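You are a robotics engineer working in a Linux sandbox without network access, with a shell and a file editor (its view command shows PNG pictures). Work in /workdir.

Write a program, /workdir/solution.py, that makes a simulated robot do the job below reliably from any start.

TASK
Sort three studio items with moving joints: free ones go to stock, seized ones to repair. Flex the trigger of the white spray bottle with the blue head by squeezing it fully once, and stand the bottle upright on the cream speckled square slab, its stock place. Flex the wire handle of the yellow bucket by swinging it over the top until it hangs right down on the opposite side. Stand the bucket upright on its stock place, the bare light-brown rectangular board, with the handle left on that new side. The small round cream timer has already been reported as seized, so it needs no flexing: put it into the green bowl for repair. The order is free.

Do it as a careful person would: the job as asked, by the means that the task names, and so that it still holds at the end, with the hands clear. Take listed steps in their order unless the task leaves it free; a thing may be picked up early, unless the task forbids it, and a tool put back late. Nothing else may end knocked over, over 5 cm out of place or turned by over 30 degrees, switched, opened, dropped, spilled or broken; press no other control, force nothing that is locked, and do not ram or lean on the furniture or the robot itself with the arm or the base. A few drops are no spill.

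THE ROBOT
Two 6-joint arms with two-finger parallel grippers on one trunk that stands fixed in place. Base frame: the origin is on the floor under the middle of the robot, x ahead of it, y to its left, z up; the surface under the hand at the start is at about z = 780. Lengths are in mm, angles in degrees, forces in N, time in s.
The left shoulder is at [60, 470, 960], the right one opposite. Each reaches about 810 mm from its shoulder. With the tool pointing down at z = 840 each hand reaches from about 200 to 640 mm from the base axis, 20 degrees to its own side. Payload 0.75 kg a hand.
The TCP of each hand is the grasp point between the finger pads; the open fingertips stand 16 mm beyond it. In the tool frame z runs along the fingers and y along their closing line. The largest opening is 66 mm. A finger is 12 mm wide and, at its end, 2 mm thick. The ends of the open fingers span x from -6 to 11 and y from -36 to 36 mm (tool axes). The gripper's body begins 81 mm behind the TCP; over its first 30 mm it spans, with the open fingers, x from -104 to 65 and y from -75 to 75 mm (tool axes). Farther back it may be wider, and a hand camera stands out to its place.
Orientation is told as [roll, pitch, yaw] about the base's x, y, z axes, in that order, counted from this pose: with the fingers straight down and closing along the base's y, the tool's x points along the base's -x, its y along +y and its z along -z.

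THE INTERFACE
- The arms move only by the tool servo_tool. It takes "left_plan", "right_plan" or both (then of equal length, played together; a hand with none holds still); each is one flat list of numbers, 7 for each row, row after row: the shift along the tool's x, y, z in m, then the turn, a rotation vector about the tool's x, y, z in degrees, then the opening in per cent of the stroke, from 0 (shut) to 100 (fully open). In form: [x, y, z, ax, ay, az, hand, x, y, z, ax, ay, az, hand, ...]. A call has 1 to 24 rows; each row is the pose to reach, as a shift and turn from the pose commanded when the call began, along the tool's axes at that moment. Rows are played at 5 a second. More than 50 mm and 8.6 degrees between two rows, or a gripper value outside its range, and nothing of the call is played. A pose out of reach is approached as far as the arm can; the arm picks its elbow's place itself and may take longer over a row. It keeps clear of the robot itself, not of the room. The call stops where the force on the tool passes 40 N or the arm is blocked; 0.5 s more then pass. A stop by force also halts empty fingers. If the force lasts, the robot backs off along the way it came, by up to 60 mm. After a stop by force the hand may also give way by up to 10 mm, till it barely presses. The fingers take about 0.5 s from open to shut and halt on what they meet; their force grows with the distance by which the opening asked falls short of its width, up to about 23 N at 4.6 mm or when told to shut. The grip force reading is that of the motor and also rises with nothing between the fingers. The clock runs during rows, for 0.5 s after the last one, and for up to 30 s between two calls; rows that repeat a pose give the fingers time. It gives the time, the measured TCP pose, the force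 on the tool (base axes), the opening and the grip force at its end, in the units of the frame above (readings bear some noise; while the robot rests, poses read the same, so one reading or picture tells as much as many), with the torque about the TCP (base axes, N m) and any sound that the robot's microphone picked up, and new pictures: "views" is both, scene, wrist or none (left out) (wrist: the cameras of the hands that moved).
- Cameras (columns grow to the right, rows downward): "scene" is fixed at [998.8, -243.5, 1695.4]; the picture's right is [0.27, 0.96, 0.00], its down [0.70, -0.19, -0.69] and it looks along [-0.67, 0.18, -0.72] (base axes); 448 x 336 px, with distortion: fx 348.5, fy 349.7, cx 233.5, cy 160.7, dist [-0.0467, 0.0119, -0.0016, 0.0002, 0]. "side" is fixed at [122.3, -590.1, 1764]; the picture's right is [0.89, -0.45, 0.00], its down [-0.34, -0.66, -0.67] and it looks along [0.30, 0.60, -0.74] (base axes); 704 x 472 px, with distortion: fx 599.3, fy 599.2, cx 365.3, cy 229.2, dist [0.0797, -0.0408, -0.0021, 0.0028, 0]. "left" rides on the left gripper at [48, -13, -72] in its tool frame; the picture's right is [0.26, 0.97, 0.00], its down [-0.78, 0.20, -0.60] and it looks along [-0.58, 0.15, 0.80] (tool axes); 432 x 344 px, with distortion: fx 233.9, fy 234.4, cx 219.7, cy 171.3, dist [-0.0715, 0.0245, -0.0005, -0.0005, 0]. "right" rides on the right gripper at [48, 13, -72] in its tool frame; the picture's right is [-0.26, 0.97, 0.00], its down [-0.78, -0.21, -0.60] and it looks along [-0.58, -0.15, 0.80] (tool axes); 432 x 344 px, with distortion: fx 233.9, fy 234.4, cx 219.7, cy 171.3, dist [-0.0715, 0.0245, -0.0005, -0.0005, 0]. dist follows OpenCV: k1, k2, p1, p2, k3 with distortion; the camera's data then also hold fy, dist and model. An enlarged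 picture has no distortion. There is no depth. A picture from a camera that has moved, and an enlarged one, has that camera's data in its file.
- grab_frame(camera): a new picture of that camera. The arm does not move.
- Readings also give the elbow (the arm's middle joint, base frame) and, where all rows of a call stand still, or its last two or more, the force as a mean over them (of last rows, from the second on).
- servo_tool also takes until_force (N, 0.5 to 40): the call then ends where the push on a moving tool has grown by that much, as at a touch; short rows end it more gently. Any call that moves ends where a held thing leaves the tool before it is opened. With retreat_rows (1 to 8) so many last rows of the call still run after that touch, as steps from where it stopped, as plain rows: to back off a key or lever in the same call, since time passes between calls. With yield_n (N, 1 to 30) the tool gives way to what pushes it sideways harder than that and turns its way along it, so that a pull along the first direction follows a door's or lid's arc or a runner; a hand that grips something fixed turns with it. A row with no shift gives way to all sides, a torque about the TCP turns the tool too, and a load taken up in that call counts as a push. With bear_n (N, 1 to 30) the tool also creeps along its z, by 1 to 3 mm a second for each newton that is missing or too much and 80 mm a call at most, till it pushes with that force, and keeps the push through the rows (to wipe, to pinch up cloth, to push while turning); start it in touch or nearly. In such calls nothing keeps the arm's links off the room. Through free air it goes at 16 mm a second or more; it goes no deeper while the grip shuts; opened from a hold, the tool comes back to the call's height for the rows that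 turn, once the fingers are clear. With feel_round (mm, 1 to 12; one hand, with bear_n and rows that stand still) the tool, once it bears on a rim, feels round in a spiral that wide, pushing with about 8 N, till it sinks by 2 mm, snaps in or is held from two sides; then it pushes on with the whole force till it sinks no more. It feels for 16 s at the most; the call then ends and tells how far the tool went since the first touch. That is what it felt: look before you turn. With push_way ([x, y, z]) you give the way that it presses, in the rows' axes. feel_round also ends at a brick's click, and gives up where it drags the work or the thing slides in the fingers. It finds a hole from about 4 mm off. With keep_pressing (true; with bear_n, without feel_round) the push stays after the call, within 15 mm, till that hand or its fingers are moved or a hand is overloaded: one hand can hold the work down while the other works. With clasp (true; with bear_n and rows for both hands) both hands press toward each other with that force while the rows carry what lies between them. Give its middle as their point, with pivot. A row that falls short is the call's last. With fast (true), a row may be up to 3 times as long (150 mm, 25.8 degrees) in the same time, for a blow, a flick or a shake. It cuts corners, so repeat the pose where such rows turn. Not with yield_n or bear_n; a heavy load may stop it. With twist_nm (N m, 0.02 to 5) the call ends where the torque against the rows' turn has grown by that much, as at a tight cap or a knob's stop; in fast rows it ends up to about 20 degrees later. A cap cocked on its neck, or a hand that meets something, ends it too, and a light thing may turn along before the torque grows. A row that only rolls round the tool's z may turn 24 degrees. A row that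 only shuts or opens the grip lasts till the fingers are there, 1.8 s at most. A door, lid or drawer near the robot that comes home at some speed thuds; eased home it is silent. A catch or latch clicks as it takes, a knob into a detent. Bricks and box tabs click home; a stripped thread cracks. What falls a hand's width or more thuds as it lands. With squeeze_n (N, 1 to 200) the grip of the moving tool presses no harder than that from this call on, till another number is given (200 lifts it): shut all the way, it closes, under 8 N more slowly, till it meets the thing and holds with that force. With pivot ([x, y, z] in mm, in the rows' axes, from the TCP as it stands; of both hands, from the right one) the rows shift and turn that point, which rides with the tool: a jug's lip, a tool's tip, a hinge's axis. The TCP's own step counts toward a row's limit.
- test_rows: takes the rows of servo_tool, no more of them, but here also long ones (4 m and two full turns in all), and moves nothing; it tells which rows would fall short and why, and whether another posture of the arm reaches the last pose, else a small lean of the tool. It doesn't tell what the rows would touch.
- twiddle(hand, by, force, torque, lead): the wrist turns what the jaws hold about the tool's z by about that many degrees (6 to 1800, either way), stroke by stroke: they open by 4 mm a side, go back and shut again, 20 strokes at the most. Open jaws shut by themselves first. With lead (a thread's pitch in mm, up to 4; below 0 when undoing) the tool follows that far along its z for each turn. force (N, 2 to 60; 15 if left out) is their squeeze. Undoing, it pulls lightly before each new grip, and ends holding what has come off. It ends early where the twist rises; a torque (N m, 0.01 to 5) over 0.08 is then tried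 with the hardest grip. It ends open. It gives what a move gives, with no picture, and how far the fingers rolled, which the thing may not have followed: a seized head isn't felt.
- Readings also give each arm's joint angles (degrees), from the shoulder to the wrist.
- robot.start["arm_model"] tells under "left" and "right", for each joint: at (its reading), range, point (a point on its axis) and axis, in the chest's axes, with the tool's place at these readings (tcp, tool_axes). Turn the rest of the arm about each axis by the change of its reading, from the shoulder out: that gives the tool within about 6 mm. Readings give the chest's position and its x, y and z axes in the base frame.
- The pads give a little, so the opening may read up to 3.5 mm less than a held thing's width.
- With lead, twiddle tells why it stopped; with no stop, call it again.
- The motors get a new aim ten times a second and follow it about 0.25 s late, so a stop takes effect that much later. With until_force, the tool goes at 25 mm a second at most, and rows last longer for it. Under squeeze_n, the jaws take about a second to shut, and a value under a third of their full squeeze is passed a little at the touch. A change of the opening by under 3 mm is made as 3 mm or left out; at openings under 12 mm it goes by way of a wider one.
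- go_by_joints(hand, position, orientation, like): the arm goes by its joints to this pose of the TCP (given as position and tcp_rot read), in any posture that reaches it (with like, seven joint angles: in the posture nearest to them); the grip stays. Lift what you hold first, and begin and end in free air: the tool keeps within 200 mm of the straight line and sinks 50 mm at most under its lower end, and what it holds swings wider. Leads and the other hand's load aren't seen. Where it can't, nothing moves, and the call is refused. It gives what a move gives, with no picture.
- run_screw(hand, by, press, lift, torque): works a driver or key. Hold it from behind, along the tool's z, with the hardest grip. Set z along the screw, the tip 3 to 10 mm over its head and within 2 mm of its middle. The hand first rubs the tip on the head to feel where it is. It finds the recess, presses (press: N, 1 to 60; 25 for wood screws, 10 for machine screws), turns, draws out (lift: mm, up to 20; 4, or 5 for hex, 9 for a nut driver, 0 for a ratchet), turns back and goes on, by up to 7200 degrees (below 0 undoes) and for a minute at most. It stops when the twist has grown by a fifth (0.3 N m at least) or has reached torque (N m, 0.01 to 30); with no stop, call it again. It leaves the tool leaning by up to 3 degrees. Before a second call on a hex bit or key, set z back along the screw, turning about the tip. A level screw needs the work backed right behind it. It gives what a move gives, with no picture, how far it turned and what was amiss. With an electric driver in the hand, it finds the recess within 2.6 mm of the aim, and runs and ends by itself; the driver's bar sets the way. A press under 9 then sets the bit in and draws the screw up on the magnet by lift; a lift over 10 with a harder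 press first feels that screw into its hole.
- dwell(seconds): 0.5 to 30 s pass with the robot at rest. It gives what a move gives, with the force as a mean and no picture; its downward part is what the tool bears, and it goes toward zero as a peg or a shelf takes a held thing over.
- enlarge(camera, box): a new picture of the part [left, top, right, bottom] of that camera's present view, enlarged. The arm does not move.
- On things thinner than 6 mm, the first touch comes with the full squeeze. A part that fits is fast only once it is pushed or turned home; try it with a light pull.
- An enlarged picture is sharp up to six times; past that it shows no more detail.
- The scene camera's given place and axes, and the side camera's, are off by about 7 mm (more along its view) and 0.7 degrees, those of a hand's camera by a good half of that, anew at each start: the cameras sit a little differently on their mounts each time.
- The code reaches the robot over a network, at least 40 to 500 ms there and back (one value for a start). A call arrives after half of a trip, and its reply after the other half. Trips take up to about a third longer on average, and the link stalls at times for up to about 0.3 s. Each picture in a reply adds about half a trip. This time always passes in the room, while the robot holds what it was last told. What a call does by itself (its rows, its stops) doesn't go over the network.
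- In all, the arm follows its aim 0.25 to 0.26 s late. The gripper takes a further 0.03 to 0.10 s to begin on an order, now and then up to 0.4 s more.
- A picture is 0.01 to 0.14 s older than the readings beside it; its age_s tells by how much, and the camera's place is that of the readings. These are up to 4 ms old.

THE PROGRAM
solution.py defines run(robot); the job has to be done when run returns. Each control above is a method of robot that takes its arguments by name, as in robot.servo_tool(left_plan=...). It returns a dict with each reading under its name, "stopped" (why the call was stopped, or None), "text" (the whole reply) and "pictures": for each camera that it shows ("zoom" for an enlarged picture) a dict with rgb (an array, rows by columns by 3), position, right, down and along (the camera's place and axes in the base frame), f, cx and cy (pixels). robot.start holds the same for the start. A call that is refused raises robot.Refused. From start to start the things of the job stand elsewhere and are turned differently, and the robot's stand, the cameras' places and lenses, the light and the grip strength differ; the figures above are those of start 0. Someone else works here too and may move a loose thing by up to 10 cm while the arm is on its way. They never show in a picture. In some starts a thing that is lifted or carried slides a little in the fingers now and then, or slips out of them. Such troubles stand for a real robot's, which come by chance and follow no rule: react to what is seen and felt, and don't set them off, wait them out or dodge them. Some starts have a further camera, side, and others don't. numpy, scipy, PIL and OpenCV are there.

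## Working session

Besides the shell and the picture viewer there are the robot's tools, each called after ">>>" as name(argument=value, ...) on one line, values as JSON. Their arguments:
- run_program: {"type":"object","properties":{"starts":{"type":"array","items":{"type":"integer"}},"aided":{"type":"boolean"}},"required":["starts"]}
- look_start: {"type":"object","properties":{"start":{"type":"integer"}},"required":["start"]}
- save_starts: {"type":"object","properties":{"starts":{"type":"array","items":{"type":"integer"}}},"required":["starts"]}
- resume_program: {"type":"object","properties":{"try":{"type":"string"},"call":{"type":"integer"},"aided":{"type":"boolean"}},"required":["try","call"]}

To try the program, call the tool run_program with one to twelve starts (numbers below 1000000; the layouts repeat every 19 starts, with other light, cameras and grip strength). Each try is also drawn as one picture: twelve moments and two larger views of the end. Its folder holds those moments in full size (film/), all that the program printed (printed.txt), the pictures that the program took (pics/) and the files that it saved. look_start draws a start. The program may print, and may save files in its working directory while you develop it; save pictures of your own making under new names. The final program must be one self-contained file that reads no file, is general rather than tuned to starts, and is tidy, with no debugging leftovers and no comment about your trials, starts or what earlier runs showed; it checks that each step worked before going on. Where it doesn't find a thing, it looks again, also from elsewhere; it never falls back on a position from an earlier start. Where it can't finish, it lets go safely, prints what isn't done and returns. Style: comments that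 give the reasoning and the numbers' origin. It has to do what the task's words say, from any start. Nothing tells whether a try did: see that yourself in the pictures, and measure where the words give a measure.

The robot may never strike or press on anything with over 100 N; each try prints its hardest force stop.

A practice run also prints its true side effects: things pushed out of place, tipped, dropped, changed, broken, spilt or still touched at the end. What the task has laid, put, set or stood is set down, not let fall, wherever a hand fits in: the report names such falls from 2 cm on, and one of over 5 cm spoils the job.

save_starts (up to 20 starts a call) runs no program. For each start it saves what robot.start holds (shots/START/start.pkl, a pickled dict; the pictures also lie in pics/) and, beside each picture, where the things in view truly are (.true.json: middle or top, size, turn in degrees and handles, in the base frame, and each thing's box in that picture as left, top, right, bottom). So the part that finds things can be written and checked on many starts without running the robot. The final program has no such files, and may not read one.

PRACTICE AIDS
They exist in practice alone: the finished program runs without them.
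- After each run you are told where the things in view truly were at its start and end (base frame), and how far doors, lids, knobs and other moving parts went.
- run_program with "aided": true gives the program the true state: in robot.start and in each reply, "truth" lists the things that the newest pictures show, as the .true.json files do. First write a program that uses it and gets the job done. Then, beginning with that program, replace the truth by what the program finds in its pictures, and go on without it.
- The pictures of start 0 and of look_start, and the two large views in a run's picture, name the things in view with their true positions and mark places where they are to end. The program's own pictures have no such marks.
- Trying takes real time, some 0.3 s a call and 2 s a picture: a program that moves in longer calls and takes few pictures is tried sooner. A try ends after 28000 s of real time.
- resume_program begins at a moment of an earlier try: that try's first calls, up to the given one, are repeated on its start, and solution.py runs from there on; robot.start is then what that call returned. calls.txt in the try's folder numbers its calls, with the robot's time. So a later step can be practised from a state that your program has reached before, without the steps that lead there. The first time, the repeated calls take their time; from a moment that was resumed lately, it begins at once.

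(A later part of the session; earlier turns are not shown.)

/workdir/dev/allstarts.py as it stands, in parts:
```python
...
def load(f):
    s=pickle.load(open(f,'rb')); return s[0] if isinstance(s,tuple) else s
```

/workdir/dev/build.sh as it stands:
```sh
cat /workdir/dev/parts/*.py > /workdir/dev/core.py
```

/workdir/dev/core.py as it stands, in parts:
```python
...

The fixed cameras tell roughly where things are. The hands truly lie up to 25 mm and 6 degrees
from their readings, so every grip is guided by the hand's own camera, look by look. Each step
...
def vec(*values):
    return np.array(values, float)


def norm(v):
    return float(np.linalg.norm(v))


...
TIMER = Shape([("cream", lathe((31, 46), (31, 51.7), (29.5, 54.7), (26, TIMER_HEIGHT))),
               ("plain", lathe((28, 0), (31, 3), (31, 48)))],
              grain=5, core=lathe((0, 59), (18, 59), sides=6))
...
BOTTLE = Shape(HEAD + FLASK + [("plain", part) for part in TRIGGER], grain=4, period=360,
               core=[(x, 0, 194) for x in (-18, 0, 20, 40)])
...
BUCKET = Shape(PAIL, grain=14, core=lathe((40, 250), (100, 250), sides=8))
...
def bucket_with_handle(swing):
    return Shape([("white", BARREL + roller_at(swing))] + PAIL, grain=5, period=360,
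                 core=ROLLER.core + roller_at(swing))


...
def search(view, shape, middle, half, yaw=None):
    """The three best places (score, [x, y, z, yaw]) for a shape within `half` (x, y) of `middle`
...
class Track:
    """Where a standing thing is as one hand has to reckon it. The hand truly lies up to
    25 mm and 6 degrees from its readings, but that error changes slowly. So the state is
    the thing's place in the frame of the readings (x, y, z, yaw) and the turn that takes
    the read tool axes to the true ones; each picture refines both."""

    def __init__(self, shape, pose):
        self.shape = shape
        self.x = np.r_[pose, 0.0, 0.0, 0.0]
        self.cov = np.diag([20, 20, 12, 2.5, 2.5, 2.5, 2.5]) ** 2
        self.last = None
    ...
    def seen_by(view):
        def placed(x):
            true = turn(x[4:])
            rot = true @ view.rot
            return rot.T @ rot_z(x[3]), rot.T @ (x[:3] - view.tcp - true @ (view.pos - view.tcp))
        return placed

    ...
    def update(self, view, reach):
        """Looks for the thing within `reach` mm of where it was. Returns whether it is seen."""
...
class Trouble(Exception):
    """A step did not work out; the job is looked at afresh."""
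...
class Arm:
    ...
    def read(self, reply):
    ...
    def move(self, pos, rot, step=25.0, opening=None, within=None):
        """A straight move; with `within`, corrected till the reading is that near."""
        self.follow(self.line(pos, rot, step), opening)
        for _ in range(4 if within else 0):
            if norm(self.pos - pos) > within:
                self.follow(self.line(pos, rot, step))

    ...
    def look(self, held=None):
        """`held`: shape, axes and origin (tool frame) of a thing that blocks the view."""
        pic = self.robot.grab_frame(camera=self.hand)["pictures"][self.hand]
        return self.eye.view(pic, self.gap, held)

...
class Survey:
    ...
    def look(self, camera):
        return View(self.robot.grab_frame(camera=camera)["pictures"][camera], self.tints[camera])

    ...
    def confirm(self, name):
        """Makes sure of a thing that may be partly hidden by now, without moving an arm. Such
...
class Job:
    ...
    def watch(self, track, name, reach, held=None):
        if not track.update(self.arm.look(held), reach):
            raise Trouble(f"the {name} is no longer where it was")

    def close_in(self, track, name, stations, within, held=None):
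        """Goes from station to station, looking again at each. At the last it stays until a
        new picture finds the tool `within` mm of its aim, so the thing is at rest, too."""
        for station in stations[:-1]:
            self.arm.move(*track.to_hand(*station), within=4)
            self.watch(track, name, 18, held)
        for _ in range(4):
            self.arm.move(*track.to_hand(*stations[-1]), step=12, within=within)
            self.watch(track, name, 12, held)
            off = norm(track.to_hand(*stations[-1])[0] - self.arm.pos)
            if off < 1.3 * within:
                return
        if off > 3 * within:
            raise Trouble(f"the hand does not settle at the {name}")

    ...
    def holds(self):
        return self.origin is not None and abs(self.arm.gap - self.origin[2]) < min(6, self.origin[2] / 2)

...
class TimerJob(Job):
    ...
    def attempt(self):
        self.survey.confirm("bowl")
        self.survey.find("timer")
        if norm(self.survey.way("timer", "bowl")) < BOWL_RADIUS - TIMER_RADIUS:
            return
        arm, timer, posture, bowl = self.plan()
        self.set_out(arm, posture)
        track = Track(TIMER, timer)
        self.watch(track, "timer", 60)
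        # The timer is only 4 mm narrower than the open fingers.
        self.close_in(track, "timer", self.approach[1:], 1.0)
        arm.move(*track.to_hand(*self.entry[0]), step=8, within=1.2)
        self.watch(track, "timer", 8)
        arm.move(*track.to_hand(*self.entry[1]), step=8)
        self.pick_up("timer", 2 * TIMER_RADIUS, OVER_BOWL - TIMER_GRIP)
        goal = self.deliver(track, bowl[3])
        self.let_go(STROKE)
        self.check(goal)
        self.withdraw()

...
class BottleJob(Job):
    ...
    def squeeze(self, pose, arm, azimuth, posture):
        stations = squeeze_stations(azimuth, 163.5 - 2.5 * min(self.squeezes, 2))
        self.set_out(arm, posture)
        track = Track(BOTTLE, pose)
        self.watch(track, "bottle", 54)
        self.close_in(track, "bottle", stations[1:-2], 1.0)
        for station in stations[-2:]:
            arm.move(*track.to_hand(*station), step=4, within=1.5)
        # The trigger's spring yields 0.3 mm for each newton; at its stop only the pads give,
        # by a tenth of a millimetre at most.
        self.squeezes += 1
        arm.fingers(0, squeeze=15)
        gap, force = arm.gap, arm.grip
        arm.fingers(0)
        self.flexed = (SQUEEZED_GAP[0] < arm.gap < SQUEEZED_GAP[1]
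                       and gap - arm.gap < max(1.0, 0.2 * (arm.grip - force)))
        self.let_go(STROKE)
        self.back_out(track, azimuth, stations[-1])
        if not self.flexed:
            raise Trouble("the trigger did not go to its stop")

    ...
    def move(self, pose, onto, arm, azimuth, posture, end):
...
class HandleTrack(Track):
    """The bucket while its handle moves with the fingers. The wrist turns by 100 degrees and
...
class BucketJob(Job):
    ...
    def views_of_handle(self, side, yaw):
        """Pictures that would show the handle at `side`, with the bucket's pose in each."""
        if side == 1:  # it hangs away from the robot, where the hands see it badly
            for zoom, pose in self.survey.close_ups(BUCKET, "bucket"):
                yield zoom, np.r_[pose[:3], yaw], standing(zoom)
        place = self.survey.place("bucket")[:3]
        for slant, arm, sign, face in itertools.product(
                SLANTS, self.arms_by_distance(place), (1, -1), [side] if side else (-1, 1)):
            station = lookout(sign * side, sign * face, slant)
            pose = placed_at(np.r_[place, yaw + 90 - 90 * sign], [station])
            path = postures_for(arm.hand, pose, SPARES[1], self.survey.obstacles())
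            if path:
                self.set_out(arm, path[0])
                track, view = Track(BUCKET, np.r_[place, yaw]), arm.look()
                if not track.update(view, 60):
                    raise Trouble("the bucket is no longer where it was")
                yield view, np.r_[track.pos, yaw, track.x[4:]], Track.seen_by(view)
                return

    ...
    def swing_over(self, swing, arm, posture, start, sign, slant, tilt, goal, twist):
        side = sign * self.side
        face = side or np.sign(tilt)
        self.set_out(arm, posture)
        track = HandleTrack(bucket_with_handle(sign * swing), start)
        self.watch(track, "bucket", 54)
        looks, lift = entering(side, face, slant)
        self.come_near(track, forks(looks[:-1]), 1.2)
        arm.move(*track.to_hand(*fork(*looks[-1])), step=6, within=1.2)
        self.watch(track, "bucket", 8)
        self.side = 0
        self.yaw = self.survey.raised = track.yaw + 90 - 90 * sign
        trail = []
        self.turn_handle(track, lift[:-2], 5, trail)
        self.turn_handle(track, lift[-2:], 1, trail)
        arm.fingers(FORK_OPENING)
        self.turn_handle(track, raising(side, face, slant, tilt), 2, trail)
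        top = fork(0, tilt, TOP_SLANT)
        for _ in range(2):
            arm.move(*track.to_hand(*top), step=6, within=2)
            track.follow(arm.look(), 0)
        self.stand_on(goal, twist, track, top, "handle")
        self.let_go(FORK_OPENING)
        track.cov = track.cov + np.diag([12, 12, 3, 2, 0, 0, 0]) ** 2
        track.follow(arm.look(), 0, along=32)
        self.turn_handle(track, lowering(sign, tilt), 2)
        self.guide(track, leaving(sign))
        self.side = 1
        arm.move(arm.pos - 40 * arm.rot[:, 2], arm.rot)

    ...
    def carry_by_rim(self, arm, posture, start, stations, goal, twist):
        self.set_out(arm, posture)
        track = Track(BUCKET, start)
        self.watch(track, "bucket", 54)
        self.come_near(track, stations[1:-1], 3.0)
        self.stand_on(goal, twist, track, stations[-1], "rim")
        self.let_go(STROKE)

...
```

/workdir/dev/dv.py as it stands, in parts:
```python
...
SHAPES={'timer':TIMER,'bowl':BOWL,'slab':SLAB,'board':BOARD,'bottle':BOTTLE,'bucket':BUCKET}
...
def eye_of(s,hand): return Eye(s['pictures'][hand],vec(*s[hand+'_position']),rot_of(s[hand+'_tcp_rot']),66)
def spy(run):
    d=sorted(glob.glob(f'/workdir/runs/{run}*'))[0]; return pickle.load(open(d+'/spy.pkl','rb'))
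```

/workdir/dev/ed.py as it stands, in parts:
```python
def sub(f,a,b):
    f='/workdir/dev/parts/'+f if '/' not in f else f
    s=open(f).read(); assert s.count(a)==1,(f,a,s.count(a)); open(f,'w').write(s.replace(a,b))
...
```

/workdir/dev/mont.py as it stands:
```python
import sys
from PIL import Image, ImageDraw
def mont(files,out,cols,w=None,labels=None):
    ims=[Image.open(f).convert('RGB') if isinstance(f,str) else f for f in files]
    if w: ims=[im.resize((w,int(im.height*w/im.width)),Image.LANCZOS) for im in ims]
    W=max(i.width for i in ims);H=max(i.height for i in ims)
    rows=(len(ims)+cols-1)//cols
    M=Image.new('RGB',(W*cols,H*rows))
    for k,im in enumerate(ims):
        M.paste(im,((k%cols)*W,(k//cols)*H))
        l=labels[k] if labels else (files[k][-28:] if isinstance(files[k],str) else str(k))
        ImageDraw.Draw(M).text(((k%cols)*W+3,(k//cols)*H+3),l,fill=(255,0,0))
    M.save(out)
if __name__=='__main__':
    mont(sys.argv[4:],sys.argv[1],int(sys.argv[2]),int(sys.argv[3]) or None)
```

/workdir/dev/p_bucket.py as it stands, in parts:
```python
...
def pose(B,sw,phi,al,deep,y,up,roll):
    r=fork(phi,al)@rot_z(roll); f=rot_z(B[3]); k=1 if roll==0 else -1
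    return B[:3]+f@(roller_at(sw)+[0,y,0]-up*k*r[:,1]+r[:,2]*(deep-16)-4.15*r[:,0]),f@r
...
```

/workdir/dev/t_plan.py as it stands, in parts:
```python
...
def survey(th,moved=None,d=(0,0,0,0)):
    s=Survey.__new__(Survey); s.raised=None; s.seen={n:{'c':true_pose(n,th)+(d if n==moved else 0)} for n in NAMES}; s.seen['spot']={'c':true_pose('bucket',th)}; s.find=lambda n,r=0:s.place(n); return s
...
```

View /workdir/dev/m.png

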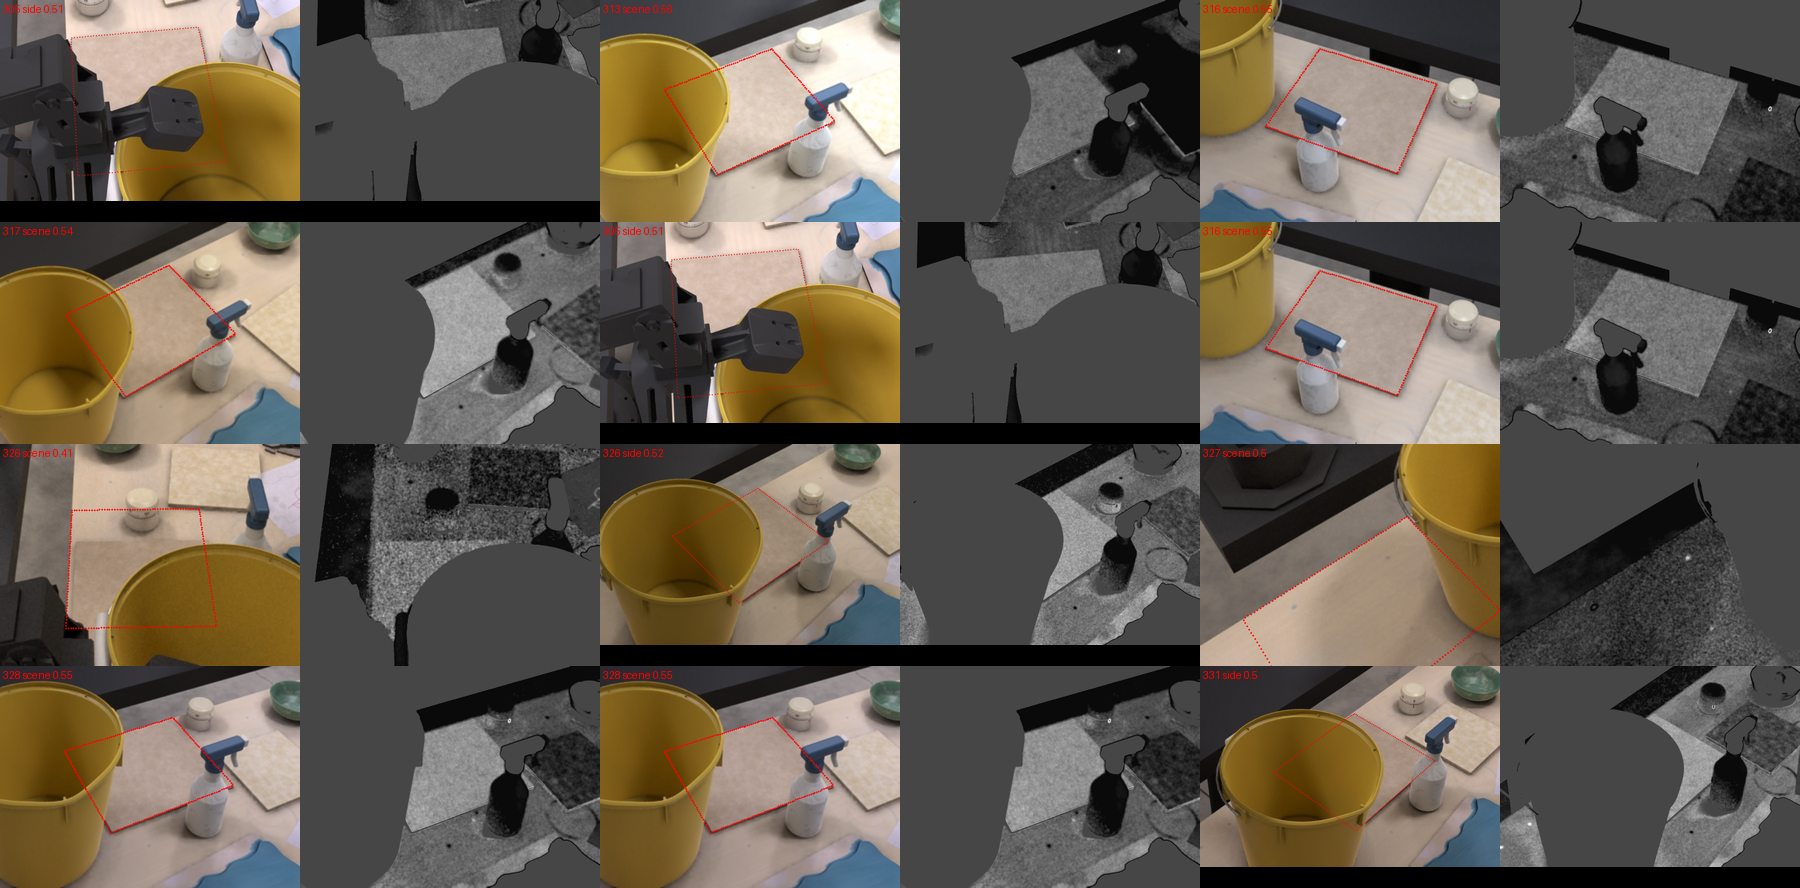

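```bash
cd /workdir/dev; python3 mont.py m.png 2 480 ../runs/058_start356/v065.jpg ../runs/058_start356/v079.jpg ../runs/058_start356/pics/006_zoom.png ../runs/058_start356/pics/000_right.png; cat harness.py
```

```text
"dev wrapper: logs what core does, with truth when aided"
import sys,os,traceback; sys.path.insert(0,'/workdir/dev')
import core
from dv import *
class Spy:
    def __init__(s,robot):
        s._r=robot; s.start=robot.start; s.Refused=robot.Refused; s.th={t['name']:t for t in robot.start.get('truth',[]) or []}; s.last=robot.start; s.n=0; s.time=robot.start['time']; s.pics=[]; s.prev={}
    def __getattr__(s,name):
        f=getattr(s._r,name)
        def call(**kw):
            o=f(**kw); s.n+=1
            for t in o.get('truth',[]) or []: s.th[t['name']]=t
            if 'time' in o and 'left_position' in o: s.last=o
            if 'time' in o: s.time=o['time']
            if o.get('pictures'): s.pics.append((s.n,name,kw if name!='servo_tool' else {},o['pictures'],dict(s.th))); s.changes()
            if o.get('stopped'): log('STOP',o['stopped'][:110])
            if o.get('sound'): log('SOUND',o['sound'])
            return o
        return call
    def changes(s):
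        for k,n in list(NAMES.items())+[('handle','reclaim bucket handle'),('trigger','trigger of the water sprayer')]:
            t=s.th.get(n)
            if t is None: continue
            v=vec(t['now']) if k in('handle','trigger') else vec(*t['centre'],t['yaw'],t.get('tilt',0))
            if k in s.prev and np.abs(v-s.prev[k]).max()>1.5: log('  TRUE',k,v); s.prev[k]=v
            s.prev.setdefault(k,v)
S=[None]; F=[None]; V=[]
def log(*a): print('%d %.0fs'%(S[0].n,S[0].time),*a,file=F[0],flush=True)
def wrapm(cls,name,after):
    f=getattr(cls,name)
    def g(self,*a,**k):
        r=f(self,*a,**k)
        try: after(self,r,*a,**k)
        except Exception as e: log('LOGERR',name,repr(e))
        return r
    setattr(cls,name,g)
def name_of(shape): return next((k for k,v in THINGS.items() if v is shape),'bucket+h')
def upd(t,r,view,reach):
    log('  track',name_of(t.shape),r,t.x,'sup %.2f'%t.support); overlay(view,[(t.shape,Track.seen_by(view)(t.x))],1).save('v%03d.jpg'%S[0].n)
wrapm(Track,'update',upd)
def sighted(s,r,cam,shape,*a):
    T=true_pose(name_of(shape),S[0].th)
    log('  sight',cam,name_of(shape),'%.2f'%r[0],r[1],'' if T is None or r[1] is None else 'err %s'%(r[1]-T)[:2])
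wrapm(Survey,'sight',sighted)
def st(a): return 'p %s q %s gap %.1f grip %.1f F %s'%(a.pos,a.q.round(),a.gap,a.grip,a.force)
def fing(a,r,*x,**k):
    log('fingers',a.hand,x,k,st(a))
    if S[0].th and TRUTH[0]: S[0].grab_frame(camera=a.hand)
TRUTH=[True]; NOSIDE=[4]
wrapm(Arm,'fingers',fing)
wrapm(Arm,'travel',lambda a,r,*x,**k:log('travel',a.hand,st(a)))
def sd(j,r,level,*a):
    log('set_down level %.1f'%level,st(j.arm))
    if S[0].th: S[0].grab_frame(camera='scene')
wrapm(Job,'set_down',sd)
wrapm(Survey,'confirm',lambda s,r,n:log('confirm',n,r))
def pk(j,r,*a):
    log('picked',a,st(j.arm))
    if S[0].th: S[0].grab_frame(camera='scene')
wrapm(Job,'pick_up',pk)
wrapm(Job,'close_in',lambda j,r,track,name,stations,*a:log('close_in',name,'err',rot_z(-track.yaw)@(j.arm.pos-track.to_hand(*stations[-1])[0])))
wrapm(core,'match_handle',lambda v,r,placed,pose,side:(log('match_handle',side,pose[3],np.array(r).round(2).tolist()),overlay(v,[(bucket_with_handle(r[2]),placed(np.r_[pose[:3],r[1],pose[4:]]))],1).save('v%03d.jpg'%S[0].n)))
wrapm(BucketJob,'swing_plan',lambda j,r,*a:log('plan',r and (r[0].hand,r[2:])))
wrapm(BucketJob,'rim_plan',lambda j,r,*a:log('rim_plan',r[0].hand,r[1:3],r[4:]))
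_fit=core.fit; _sw=core.sweep; last={}
def fit2(view,shape,placed,start,mean,*a):
    r=_fit(view,shape,placed,start,mean,*a); last[shape]=(placed(r[0]),r[0],r[2],np.array(mean))
    return r
def sw2(view,shape,*a):
    r=_sw(view,shape,*a)
    if shape is ROLLER: last['m']=max(last.get('m',0),r.max())
    return r
core.fit=fit2; core.sweep=sw2
def fol(t,r,view,swing,**k):
    R,B=last[ROLLER],last[BUCKET]; d=(rot_z(t.yaw)@rot_y(swing)).T@(R[1]-R[3])[:3]
    log('  follow %.0f: roller %.2f+%.2f d %s sw %.1f rim %.2f d %s -> %s'%(swing,last.pop('m',0),R[2],d[1:],R[1][7],B[2],(B[1]-B[3])[:3],t.x))
    overlay(view,[(ROLLER,R[0]),(BUCKET,B[0])],1).save('v%03d.jpg'%S[0].n)
wrapm(HandleTrack,'follow',fol)
wrapm(Survey,'hanging',lambda s,r,*a:log('hanging',None if r is None else r.ravel()))
def _print(*a): log('PRINT',*a); print(*a)
core.print=_print
def run(robot):
    S[0]=Spy(robot); F[0]=open('log.txt','w')
    if NOSIDE[0] and int(robot.start['pictures']['scene']['position'][0]*10)%NOSIDE[0]==0:
        S[0].start=dict(robot.start,pictures={k:v for k,v in robot.start['pictures'].items() if k!='side'}); print('(no side camera)')
    try: core.run(S[0])
    except Exception: log(traceback.format_exc()); print(traceback.format_exc()[-400:])
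    finally: pickle.dump((robot.start,S[0].pics),open('spy.pkl','wb'))
def gi(view,r,eye,station): log('  grip',None if r is None else '%s %s'%(r[0]-station[0],rotvec_of(station[1].T@r[1])))
wrapm(core,'grip_in',gi)
def _print(*a):
    log('PRINT',*a); print(*a)
    e=sys.exc_info()[1]
    if e is not None and not isinstance(e,Trouble): log(traceback.format_exc()); print('UNEXPECTED',traceback.format_exc()[-300:])
core.print=_print
```

View /workdir/dev/m.png

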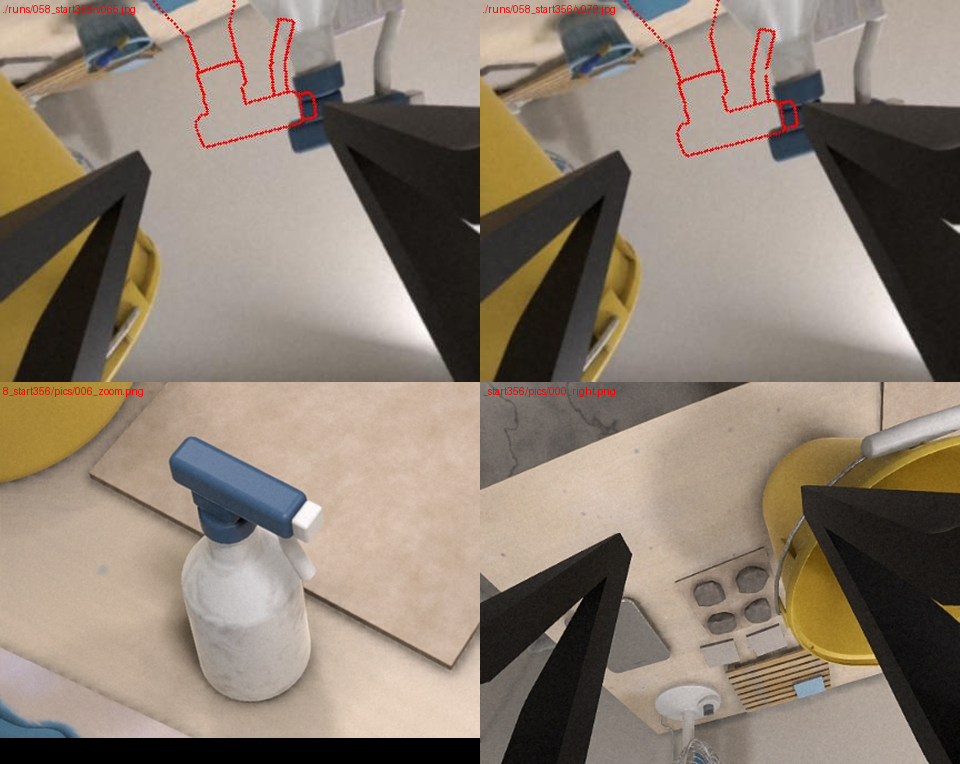

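```bash
cd /workdir/dev; cat > t_first.py <<'E'
import glob,re,numpy as np
np.set_printoptions(precision=0,suppress=True,linewidth=170)
out={}
for d in sorted(glob.glob('../runs/0[45]*')):
    try: L=open(d+'/log.txt').read().split('\n')
    except: continue
    s={}; fresh=False
    for l in L:
        m=re.search(r'sight (scene|side) (\w+) ([\d.]+) \[(.*?)\]',l)
        if m and float(m[3])>0.55: s.setdefault(m[2],{})[m[1]]=np.array(m[4].split(),float)
        if ' travel ' in l: fresh=True
        m=re.search(r'track (\w+)(\+h)? (True|False) \[(.*?)\] sup ([\d.]+)',l)
        if m and fresh:
            fresh=False
            if m[1] in s and m[3]=='True':
                p=np.mean(list(s[m[1]].values()),0); x=np.array(m[4].split(),float)
                out.setdefault(m[1]+(m[2] or ''),[]).append((np.abs(x[:2]-p[:2]).max(),x[2]-p[2],float(m[5]),d[8:]))
            elif m[3]=='False': print('miss',d[8:],m[1],m[5])
for k,v in out.items():
    a=np.array([r[:3] for r in v]); print(k,len(a),'xy pct',np.percentile(a[:,0],[50,90,97,100]),'z',np.percentile(a[:,1],[0,3,50,97,100]),'sup',np.percentile(a[:,2]*100,[0,3,10,50]))
    print('   ',[(round(r[0]),r[3]) for r in sorted(v)[-6:]])
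E
python3 t_first.py
```

```text
miss 047_start328 bucket 0.29
miss 047_start328 bucket 0.32
miss 047_start328 bucket 0.31
miss 047_start328 bucket 0.32
miss 047_start328 bucket 0.34
miss 047_start329 timer 0.15
miss 047_start329 bottle 0.03
miss 047_start329 bottle 0.00
miss 047_start329 bottle 0.01
miss 047_start329 bottle 0.01
miss 047_start329 bottle 0.00
miss 058_start356 bottle 0.22
miss 058_start356 bottle 0.26
miss 058_start356 bottle 0.24
miss 058_start356 bottle 0.25
miss 058_start356 bottle 0.31
miss 058_start356 bottle 0.25
miss 058_start356 bottle 0.27
miss 058_start356 bottle 0.26
timer 50 xy pct [11. 22. 34. 44.] z [-18. -13.  -4.   5.  11.] sup [64. 66. 76. 88.]
    [(22, '058_start348'), (22, '057_start337'), (22, '047_start323'), (25, '058_start356'), (42, '057_start343'), (44, '057_start343')]
bottle 94 xy pct [15. 27. 40. 55.] z [-17. -17.  -4.  15.  22.] sup [56. 63. 73. 83.]
    [(34, '058_start349'), (38, '057_start339'), (38, '057_start339'), (47, '043_start318'), (55, '051_start318'), (55, '048_start318')]
bucket 77 xy pct [15. 31. 43. 75.] z [-25. -13.  -2.  14.  18.] sup [37. 48. 57. 74.]
    [(38, '043_start318'), (40, '058_start347'), (43, '056_start336'), (43, '057_start337'), (60, '058_start356'), (75, '058_start348')]
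bucket+h 51 xy pct [19. 33. 49. 57.] z [-2. -2.  4. 19. 20.] sup [43. 51. 71. 76.]
    [(33, '057_start337'), (36, '043_start318'), (42, '058_start347'), (44, '056_start336'), (55, '058_start356'), (57, '058_start348')]
```

```bash
cd /workdir/dev; cat > t_first2.py <<'E'
from dv import *
import re,sys
from multiprocessing import Pool
def one(d):
    try: L=open(d+'/log.txt').read().split('\n'); st,pics=pickle.load(open(d+'/spy.pkl','rb'))
    except: return []
    if st['time']>0: return []
    P={p[0]:p[3] for p in pics}; out=[]; eyes={}; fresh=False; rng=np.random.default_rng(1); s={}; sw=-93; done=0
    for l in L:
        m=re.search(r'sight (scene|side) (\w+) ([\d.]+) \[(.*?)\]',l)
        if m and float(m[3])>0.55: s.setdefault(m[2],{})[m[1]]=np.array(m[4].split(),float)
        m=re.search(r' travel (\w+) .* gap ([\d.]+)',l)
        if m: fresh=True; hand=m[1]; gap=float(m[2])
        m=re.search(r'^(\d+) .*track (\w+)(\+h)? (True|False) \[(.*?)\] sup ([\d.]+)',l)
        if m and fresh:
            fresh=False
            if m[3] or m[2] not in s or int(m[1]) not in P or hand not in P[int(m[1])]: continue
            x=np.array(m[5].split(),float)
            if hand not in eyes: eyes[hand]=eye_of(st,hand)
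            view=eyes[hand].view(P[int(m[1])][hand],gap); shape=SHAPES[m[2]]
            p=np.mean(list(s[m[2]].values()),0)
            if m[4]=='False':
                done+=1
                if done<3:
                    t=Track(shape,x[:4]); out.append((d[8:],m[2],'miss',t.update(view,REACH),t.support,(t.x-x)))
                continue
            for k in range(3):
                a=rng.uniform(0,6.28); pr=np.r_[p[:3],x[3]] if k==0 else np.r_[x[:2]+75*vec(np.cos(a),np.sin(a)),p[2],x[3]]
                t=Track(shape,pr); ok=t.update(view,REACH); out.append((d[8:],m[2],k,ok,t.support,(t.x-x)))
    return out
REACH=int(sys.argv[1])
with Pool(8) as p: R=sum(p.map(one,sorted(glob.glob('../runs/05[1-8]*'))),[])
for n in ('timer','bottle','bucket'):
    for ks in ((0,),(1,2)):
        r=[x for x in R if x[1]==n and x[2] in ks]; e=np.array([norm(x[5][:3]) for x in r if x[3]])
        print(n,ks,len(r),'miss',sum(not x[3] for x in r),'err',np.percentile(e,[50,90,97,100]))
for x in R:
    if x[2]=='miss' or not x[3] or norm(x[5][:3])>22: print(x[:4],'%.2f'%x[4],x[5])
E
nproc; time OMP_NUM_THREADS=1 python3 t_first2.py 80
```

```text
2
timer (0,) 31 miss 0 err [ 0.4  0.9  2.4 13.9]
timer (1, 2) 62 miss 0 err [ 0.8  2.7  6.  13.1]
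bottle (0,) 60 miss 0 err [ 0.8  2.9 11.1 21.9]
bottle (1, 2) 120 miss 0 err [ 0.9  2.8  8.6 21.9]
bucket (0,) 51 miss 0 err [ 0.6  6.6 14.9 24.3]
bucket (1, 2) 102 miss 2 err [ 2.6 12.9 24.4 56.4]
('056_start329', 'bucket', 2, True) 0.62 [28.  18.   5.6  0.1  1.7 -1.5  0.6]
('057_start337', 'bucket', 0, True) 0.81 [-23.7   5.3   1.    0.1   1.3   2.9  -0.3]
('057_start337', 'bucket', 1, True) 0.81 [-23.8   4.8   0.8   0.1   1.3   3.   -0.4]
('057_start337', 'bucket', 2, True) 0.84 [-23.6   5.8   1.1   0.1   1.3   2.9  -0.2]
('058_start348', 'bucket', 2, True) 0.56 [ 5.5 23.7  2.5 -0.2  2.4 -0.7  1.1]
('058_start350', 'bucket', 2, True) 0.54 [-51.2 -22.3   7.8  -0.1  -1.8   0.2   0.5]
('058_start356', 'bottle', 'miss', True) 0.70 [-4.9 58.1  8.2  2.7  3.2  6.7 -2.8]
('058_start356', 'bottle', 'miss', True) 0.63 [-8.3 56.7 13.6  2.6  4.7  3.7 -2.7]
('058_start356', 'bucket', 1, False) 0.16 [-63.1  40.6  21.5   0.   -5.2  -4.4   0.3]
('058_start356', 'bucket', 2, False) 0.21 [-71.4 -22.9  21.5   0.   -5.2  -4.4   0.3]
real	0m41.709s
user	1m16.570s
sys	0m4.615s
```

```bash
cd /workdir/dev; cat ed.py; cat > e1.py <<'E'
from ed import *
sub('70_job','''    def close_in(self, track''','''    def pick_out(self, name, shape, pose, kind=Track):
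        """The first look at a thing; returns its track. The errors of fixed camera and hand can
        add up to 60 mm and put it behind a finger, so if need be the hand looks again from where
        it shows over the fingertips. If it has truly been moved, the plan no longer holds."""
        arm = self.arm
        for _ in range(2):
            track = kind(shape, pose)
            seen = track.update(arm.look(), 80)
            if (not seen or norm(track.pos - pose[:3]) > 30) and not self.survey.confirm(name):
                break
            if seen:
                return track
            arm.move(arm.pos - arm.rot @ (30, 0, 30), arm.rot)
        raise Trouble(f"the {name} is not where it was seen")

    def close_in(self, track''')
sub('72_timer','''        track = Track(TIMER, timer)
        self.watch(track, "timer", 60)
''','''        track = self.pick_out("timer", TIMER, timer)
''')
s=open('parts/74_bottle.py').read()
s=s.replace('''        track = Track(BOTTLE, pose)
        self.watch(track, "bottle", 54)
''','''        track = self.pick_out("bottle", BOTTLE, pose)
''')
open('parts/74_bottle.py','w').write(s)
sub('76_bucket','''                track, view = Track(BUCKET, np.r_[place, yaw]), arm.look()
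                if not track.update(view, 60):
                    raise Trouble("the bucket is no longer where it was")
                yield view, np.r_[track.pos, yaw, track.x[4:]], Track.seen_by(view)
''','''                track = self.pick_out("bucket", BUCKET, np.r_[place, yaw])
                yield track.last, np.r_[track.pos, yaw, track.x[4:]], Track.seen_by(track.last)
''')
sub('76_bucket','''        track = HandleTrack(bucket_with_handle(sign * swing), start)
        self.watch(track, "bucket", 54)
''','''        track = self.pick_out("bucket", bucket_with_handle(sign * swing), start, HandleTrack)
''')
sub('76_bucket','''        track = Track(BUCKET, start)
        self.watch(track, "bucket", 54)
''','''        track = self.pick_out("bucket", BUCKET, start)
''')
sub('00_head','lie up to 25 mm and 6 degrees','lie up to 40 mm and 6 degrees')
sub('40_track','25 mm and 6 degrees from its','40 mm and 6 degrees from its')
E
PYTHONPATH=. python3 e1.py; sh build.sh; grep -n "pick_out" core.py; grep -v "follow\|TRUE handle" ../runs/058_start349/log.txt | cut -c1-200 | sed -n '/bottle flexed/,$p' | head -70
```

```text
def sub(f,a,b):
    f='/workdir/dev/parts/'+f if '/' not in f else f
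    s=open(f).read(); assert s.count(a)==1,(f,a,s.count(a)); open(f,'w').write(s.replace(a,b))
def cut(f,a,b,new):
    "replace from the start of a up to the start of b"
    f='/workdir/dev/parts/'+f if '/' not in f else f
    s=open(f).read(); assert s.count(a)==1,(f,a,s.count(a)); i=s.index(a); j=s.index(b,i+1) if b else len(s); open(f,'w').write(s[:i]+new+s[j:])
211 232s PRINT done: spray bottle flexed and on the slab
213 232s confirm board True
215 232s   sight scene bucket 0.87 [ 520.9 -343.4  781.1   -9.7] err [-9.1 -3.4]
217 232s   sight side bucket 0.85 [ 524.  -335.8  780.3   -5.9] err [-6.   4.2]
218 244s travel right p [ 260.1 -298.9 1083.3] q [ 81. -23. 128. -60.  90.   9.] gap 65.9 grip 0.0 F [1.2 9.7 3.5]
219 244s   track bucket True [ 535.6 -348.2  782.1    0.     2.7    1.2   -0. ] sup 0.84
219 244s match_handle -1 0.0 [0.93, 0.0, -93.0]
219 244s plan ('right', (array([ 522.5, -339.6,  780.7,    0. ]), 1, -15, -35, 'board', -40))
220 245s travel right p [ 258.9 -298.6 1084.2] q [ 82. -24. 129. -60.  90.   9.] gap 65.9 grip 0.0 F [ 4.3 11.8  1.7]
221 245s   track bucket+h True [ 537.6 -345.7  785.6   -0.2    3.     0.6    0.3] sup 0.81
223 248s   track bucket+h True [ 534.7 -341.9  788.5   -0.5    2.8    1.     0.4] sup 0.63
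225 249s   track bucket+h True [ 535.3 -341.1  788.1   -0.3    2.8    1.1    0.3] sup 0.61
227 251s   track bucket+h True [ 535.7 -340.6  787.9   -0.1    2.8    1.2    0.4] sup 0.62
227 251s close_in bucket err [-0.   0.1  0.2]
229 251s confirm bucket True
232 254s   track bucket+h True [ 535.8 -340.4  787.8   -0.     2.9    1.2    0.3] sup 0.63
240 262s   TRUE bucket [ 529. -342.  912.  -88.    0.]
241 264s fingers right (30.0,) {} p [ 413.4 -339.7 1109.9] q [ 46. -17. 123. -73.  60.  -4.] gap 29.9 grip 0.4 F [ 1.2  3.4 -6.5]
266 281s confirm board True
268 285s fingers right (0,) {} p [ 532.7 -332.2 1162.5] q [  -1.   10.   73.   48.   76. -113.] gap 16.6 grip 30.8 F [-2.3 -0.3  0.2]
271 287s picked ('handle', 18.0, np.float64(31.286868538294016)) p [ 532.  -332.5 1194.3] q [  -1.   11.   64.   47.   81. -108.] gap 16.6 grip 31.3 F [-19.    2.8 -16.4]
272 287s   TRUE bucket [ 528. -341.  945.  -88.    0.]
276 297s   TRUE bucket [ 448.  -64.  946. -125.    2.]
283 297s   sight scene board 0.54 [443.3 -76.7 780.6   0.1] err [-6.7  3.3]
287 297s   sight side board 0.52 [441.7 -75.9 780.8   0.6] err [-8.3  4.1]
287 297s confirm board True
291 297s hanging [ 6.7 18.1  0.   0.8 -1.4  0. ]
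295 305s   TRUE bucket [ 442.  -82.  945. -125.    0.]
298 305s confirm board True
302 305s hanging [-1.7 -4.   0.  -0.6 -0.4  0. ]
304 311s STOP stopped in row 12 (right hand): the force on the tool changed by as much as was asked; the commanded pose now 
305 312s set_down level 1170.2 p [ 451.8  -82.8 1173.2] q [ 53.   9.  72. -30.  52. -10.] gap 16.6 grip 31.0 F [-0.2 -2.5 -8. ]
306 312s   TRUE bucket [ 444.  -79.  922. -125.    1.]
307 314s fingers right (30.0,) {} p [ 451.7  -83.5 1173.5] q [ 53.   9.  72. -30.  53. -10.] gap 29.5 grip 0.0 F [-0.3 -1.3 -5.6]
308 314s   TRUE bucket [ 445.  -77.  919. -125.    0.]
331 340s travel right p [ 300.6 -470.1 1155.8] q [ -0. -19.  91.   0. 109.  -0.] gap 29.5 grip 0.1 F [10.7 -1.   8.5]
339 340s   sight scene board 0.49 [443.3 -76.8 780.5   0.1] err [-6.7  3.2]
343 340s   sight side board 0.47 [440.9 -75.6 780.7   0.6] err [-9.1  4.4]
343 340s confirm board True
345 340s   sight scene bucket 0.72 [433.3 -81.7 780.5   2.9] err [-11.7  -3.7]
347 340s   sight side bucket 0.89 [443.  -73.1 780.7   8.6] err [-2.   4.9]
349 340s   sight scene bucket 0.79 [434.7 -79.6 788.    1.1] err [-10.3  -1.6]
351 340s   sight side bucket 0.91 [438.3 -75.2 787.2   8.6] err [-6.7  2.8]
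353 340s match_handle 1 -40.04900630863723 [0.44, -76.05, 93.0]
355 340s match_handle 1 -40.04900630863723 [0.54, -34.05, 93.0]
357 352s travel right p [ 569.5 -300.  1084.7] q [ -1.  42.  44.  65. 102. 160.] gap 65.9 grip 0.1 F [-10.8  -0.3   0.4]
358 352s   track bucket True [432.2 -83.5 785.1 -40.    1.1   1.4  -0.1] sup 0.72
358 352s match_handle 1 -40.04900630863723 [0.91, -31.05, 93.0]
360 358s STOP stopped in row 17 (right hand): the force on the tool passed its limit at 40 N (the readings are from after th
361 360s STOP stopped in row 4 (right hand): the force on the tool passed its limit at 40 N (the readings are from after the
361 360s PRINT bucket handle swung over and bucket on the board: the right arm was stopped: stopped in row 4 (right hand): the force on the tool passed its limit at 40 N (the readings are from after t
362 361s fingers right (66.0,) {} p [ 527.9 -377.8 1152.7] q [ -3.  44.  10.  48. 126. 106.] gap 65.9 grip 0.1 F [ 0.1 -2.  -6.2]
364 366s travel right p [ 294.6 -470.6 1163.8] q [ -0. -21.  91.   0. 109.  -0.] gap 65.9 grip 0.0 F [10.  -1.6 10.8]
372 366s   sight scene board 0.51 [443.3 -76.8 780.6   0.1] err [-6.7  3.2]
376 366s   sight side board 0.45 [440.8 -75.6 780.8   0.7] err [-9.2  4.4]
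376 366s confirm board True
378 366s   sight scene bucket 0.72 [433.1 -81.6 780.5   5.3] err [-11.9  -3.6]
380 366s   sight side bucket 0.89 [442.3 -73.1 780.7   5.8] err [-2.7  4.9]
382 366s   sight scene bucket 0.80 [434.8 -79.6 788.    2.4] err [-10.2  -1.6]
384 366s   sight side bucket 0.91 [438.3 -75.1 787.2   8.6] err [-6.7  2.9]
386 366s match_handle 1 -31.04900630863723 [0.48, -73.05, 93.0]
388 366s match_handle 1 -31.04900630863723 [0.54, -34.05, 93.0]
390 378s travel right p [ 557.6 -287.6 1066.7] q [ -1.  31.  71.  73.  88. 142.] gap 65.9 grip 0.1 F [-19.6   0.   -1.6]
391 378s   track bucket True [431.3 -81.3 786.1 -31.2   0.9   1.8   0.1] sup 0.74
391 378s match_handle 1 -31.04900630863723 [0.89, -31.05, 93.0]
394 387s travel right p [ 300.2 -470.2 1159.1] q [  0. -19.  90.  -0. 110.   0.] gap 65.9 grip 0.1 F [11.1 -0.9  8.2]
394 387s PRINT done: bucket handle swung over and bucket on the boardTraceback (most recent call last):
  File "/workdir/dev/e1.py", line 2, in <module>
    sub('70_job','''    def close_in(self, track''','''    def pick_out(self, name, shape, pose, kind=Track):
    ~~~^^^^^^^^^^^^^^^^^^^^^^^^^^^^^^^^^^^^^^^^^^^^^^^^^^^^^^^^^^^^^^^^^^^^^^^^^^^^^^^^^^^^^^^^^^^^^^^^^^^^^^
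            """The first look at a thing; returns its track. The errors of fixed camera and hand can
            ^^^^^^^^^^^^^^^^^^^^^^^^^^^^^^^^^^^^^^^^^^^^^^^^^^^^^^^^^^^^^^^^^^^^^^^^^^^^^^^^^^^^^^^^
    ...<12 lines>...
    
    
        def close_in(self, track''')
        ^^^^^^^^^^^^^^^^^^^^^^^^^^^^
  File "/workdir/dev/ed.py", line 3, in sub
    s=open(f).read(); assert s.count(a)==1,(f,a,s.count(a)); open(f,'w').write(s.replace(a,b))
      ~~~~^^^
FileNotFoundError: [Errno 2] No such file or directory: '/workdir/dev/parts/70_job'
```

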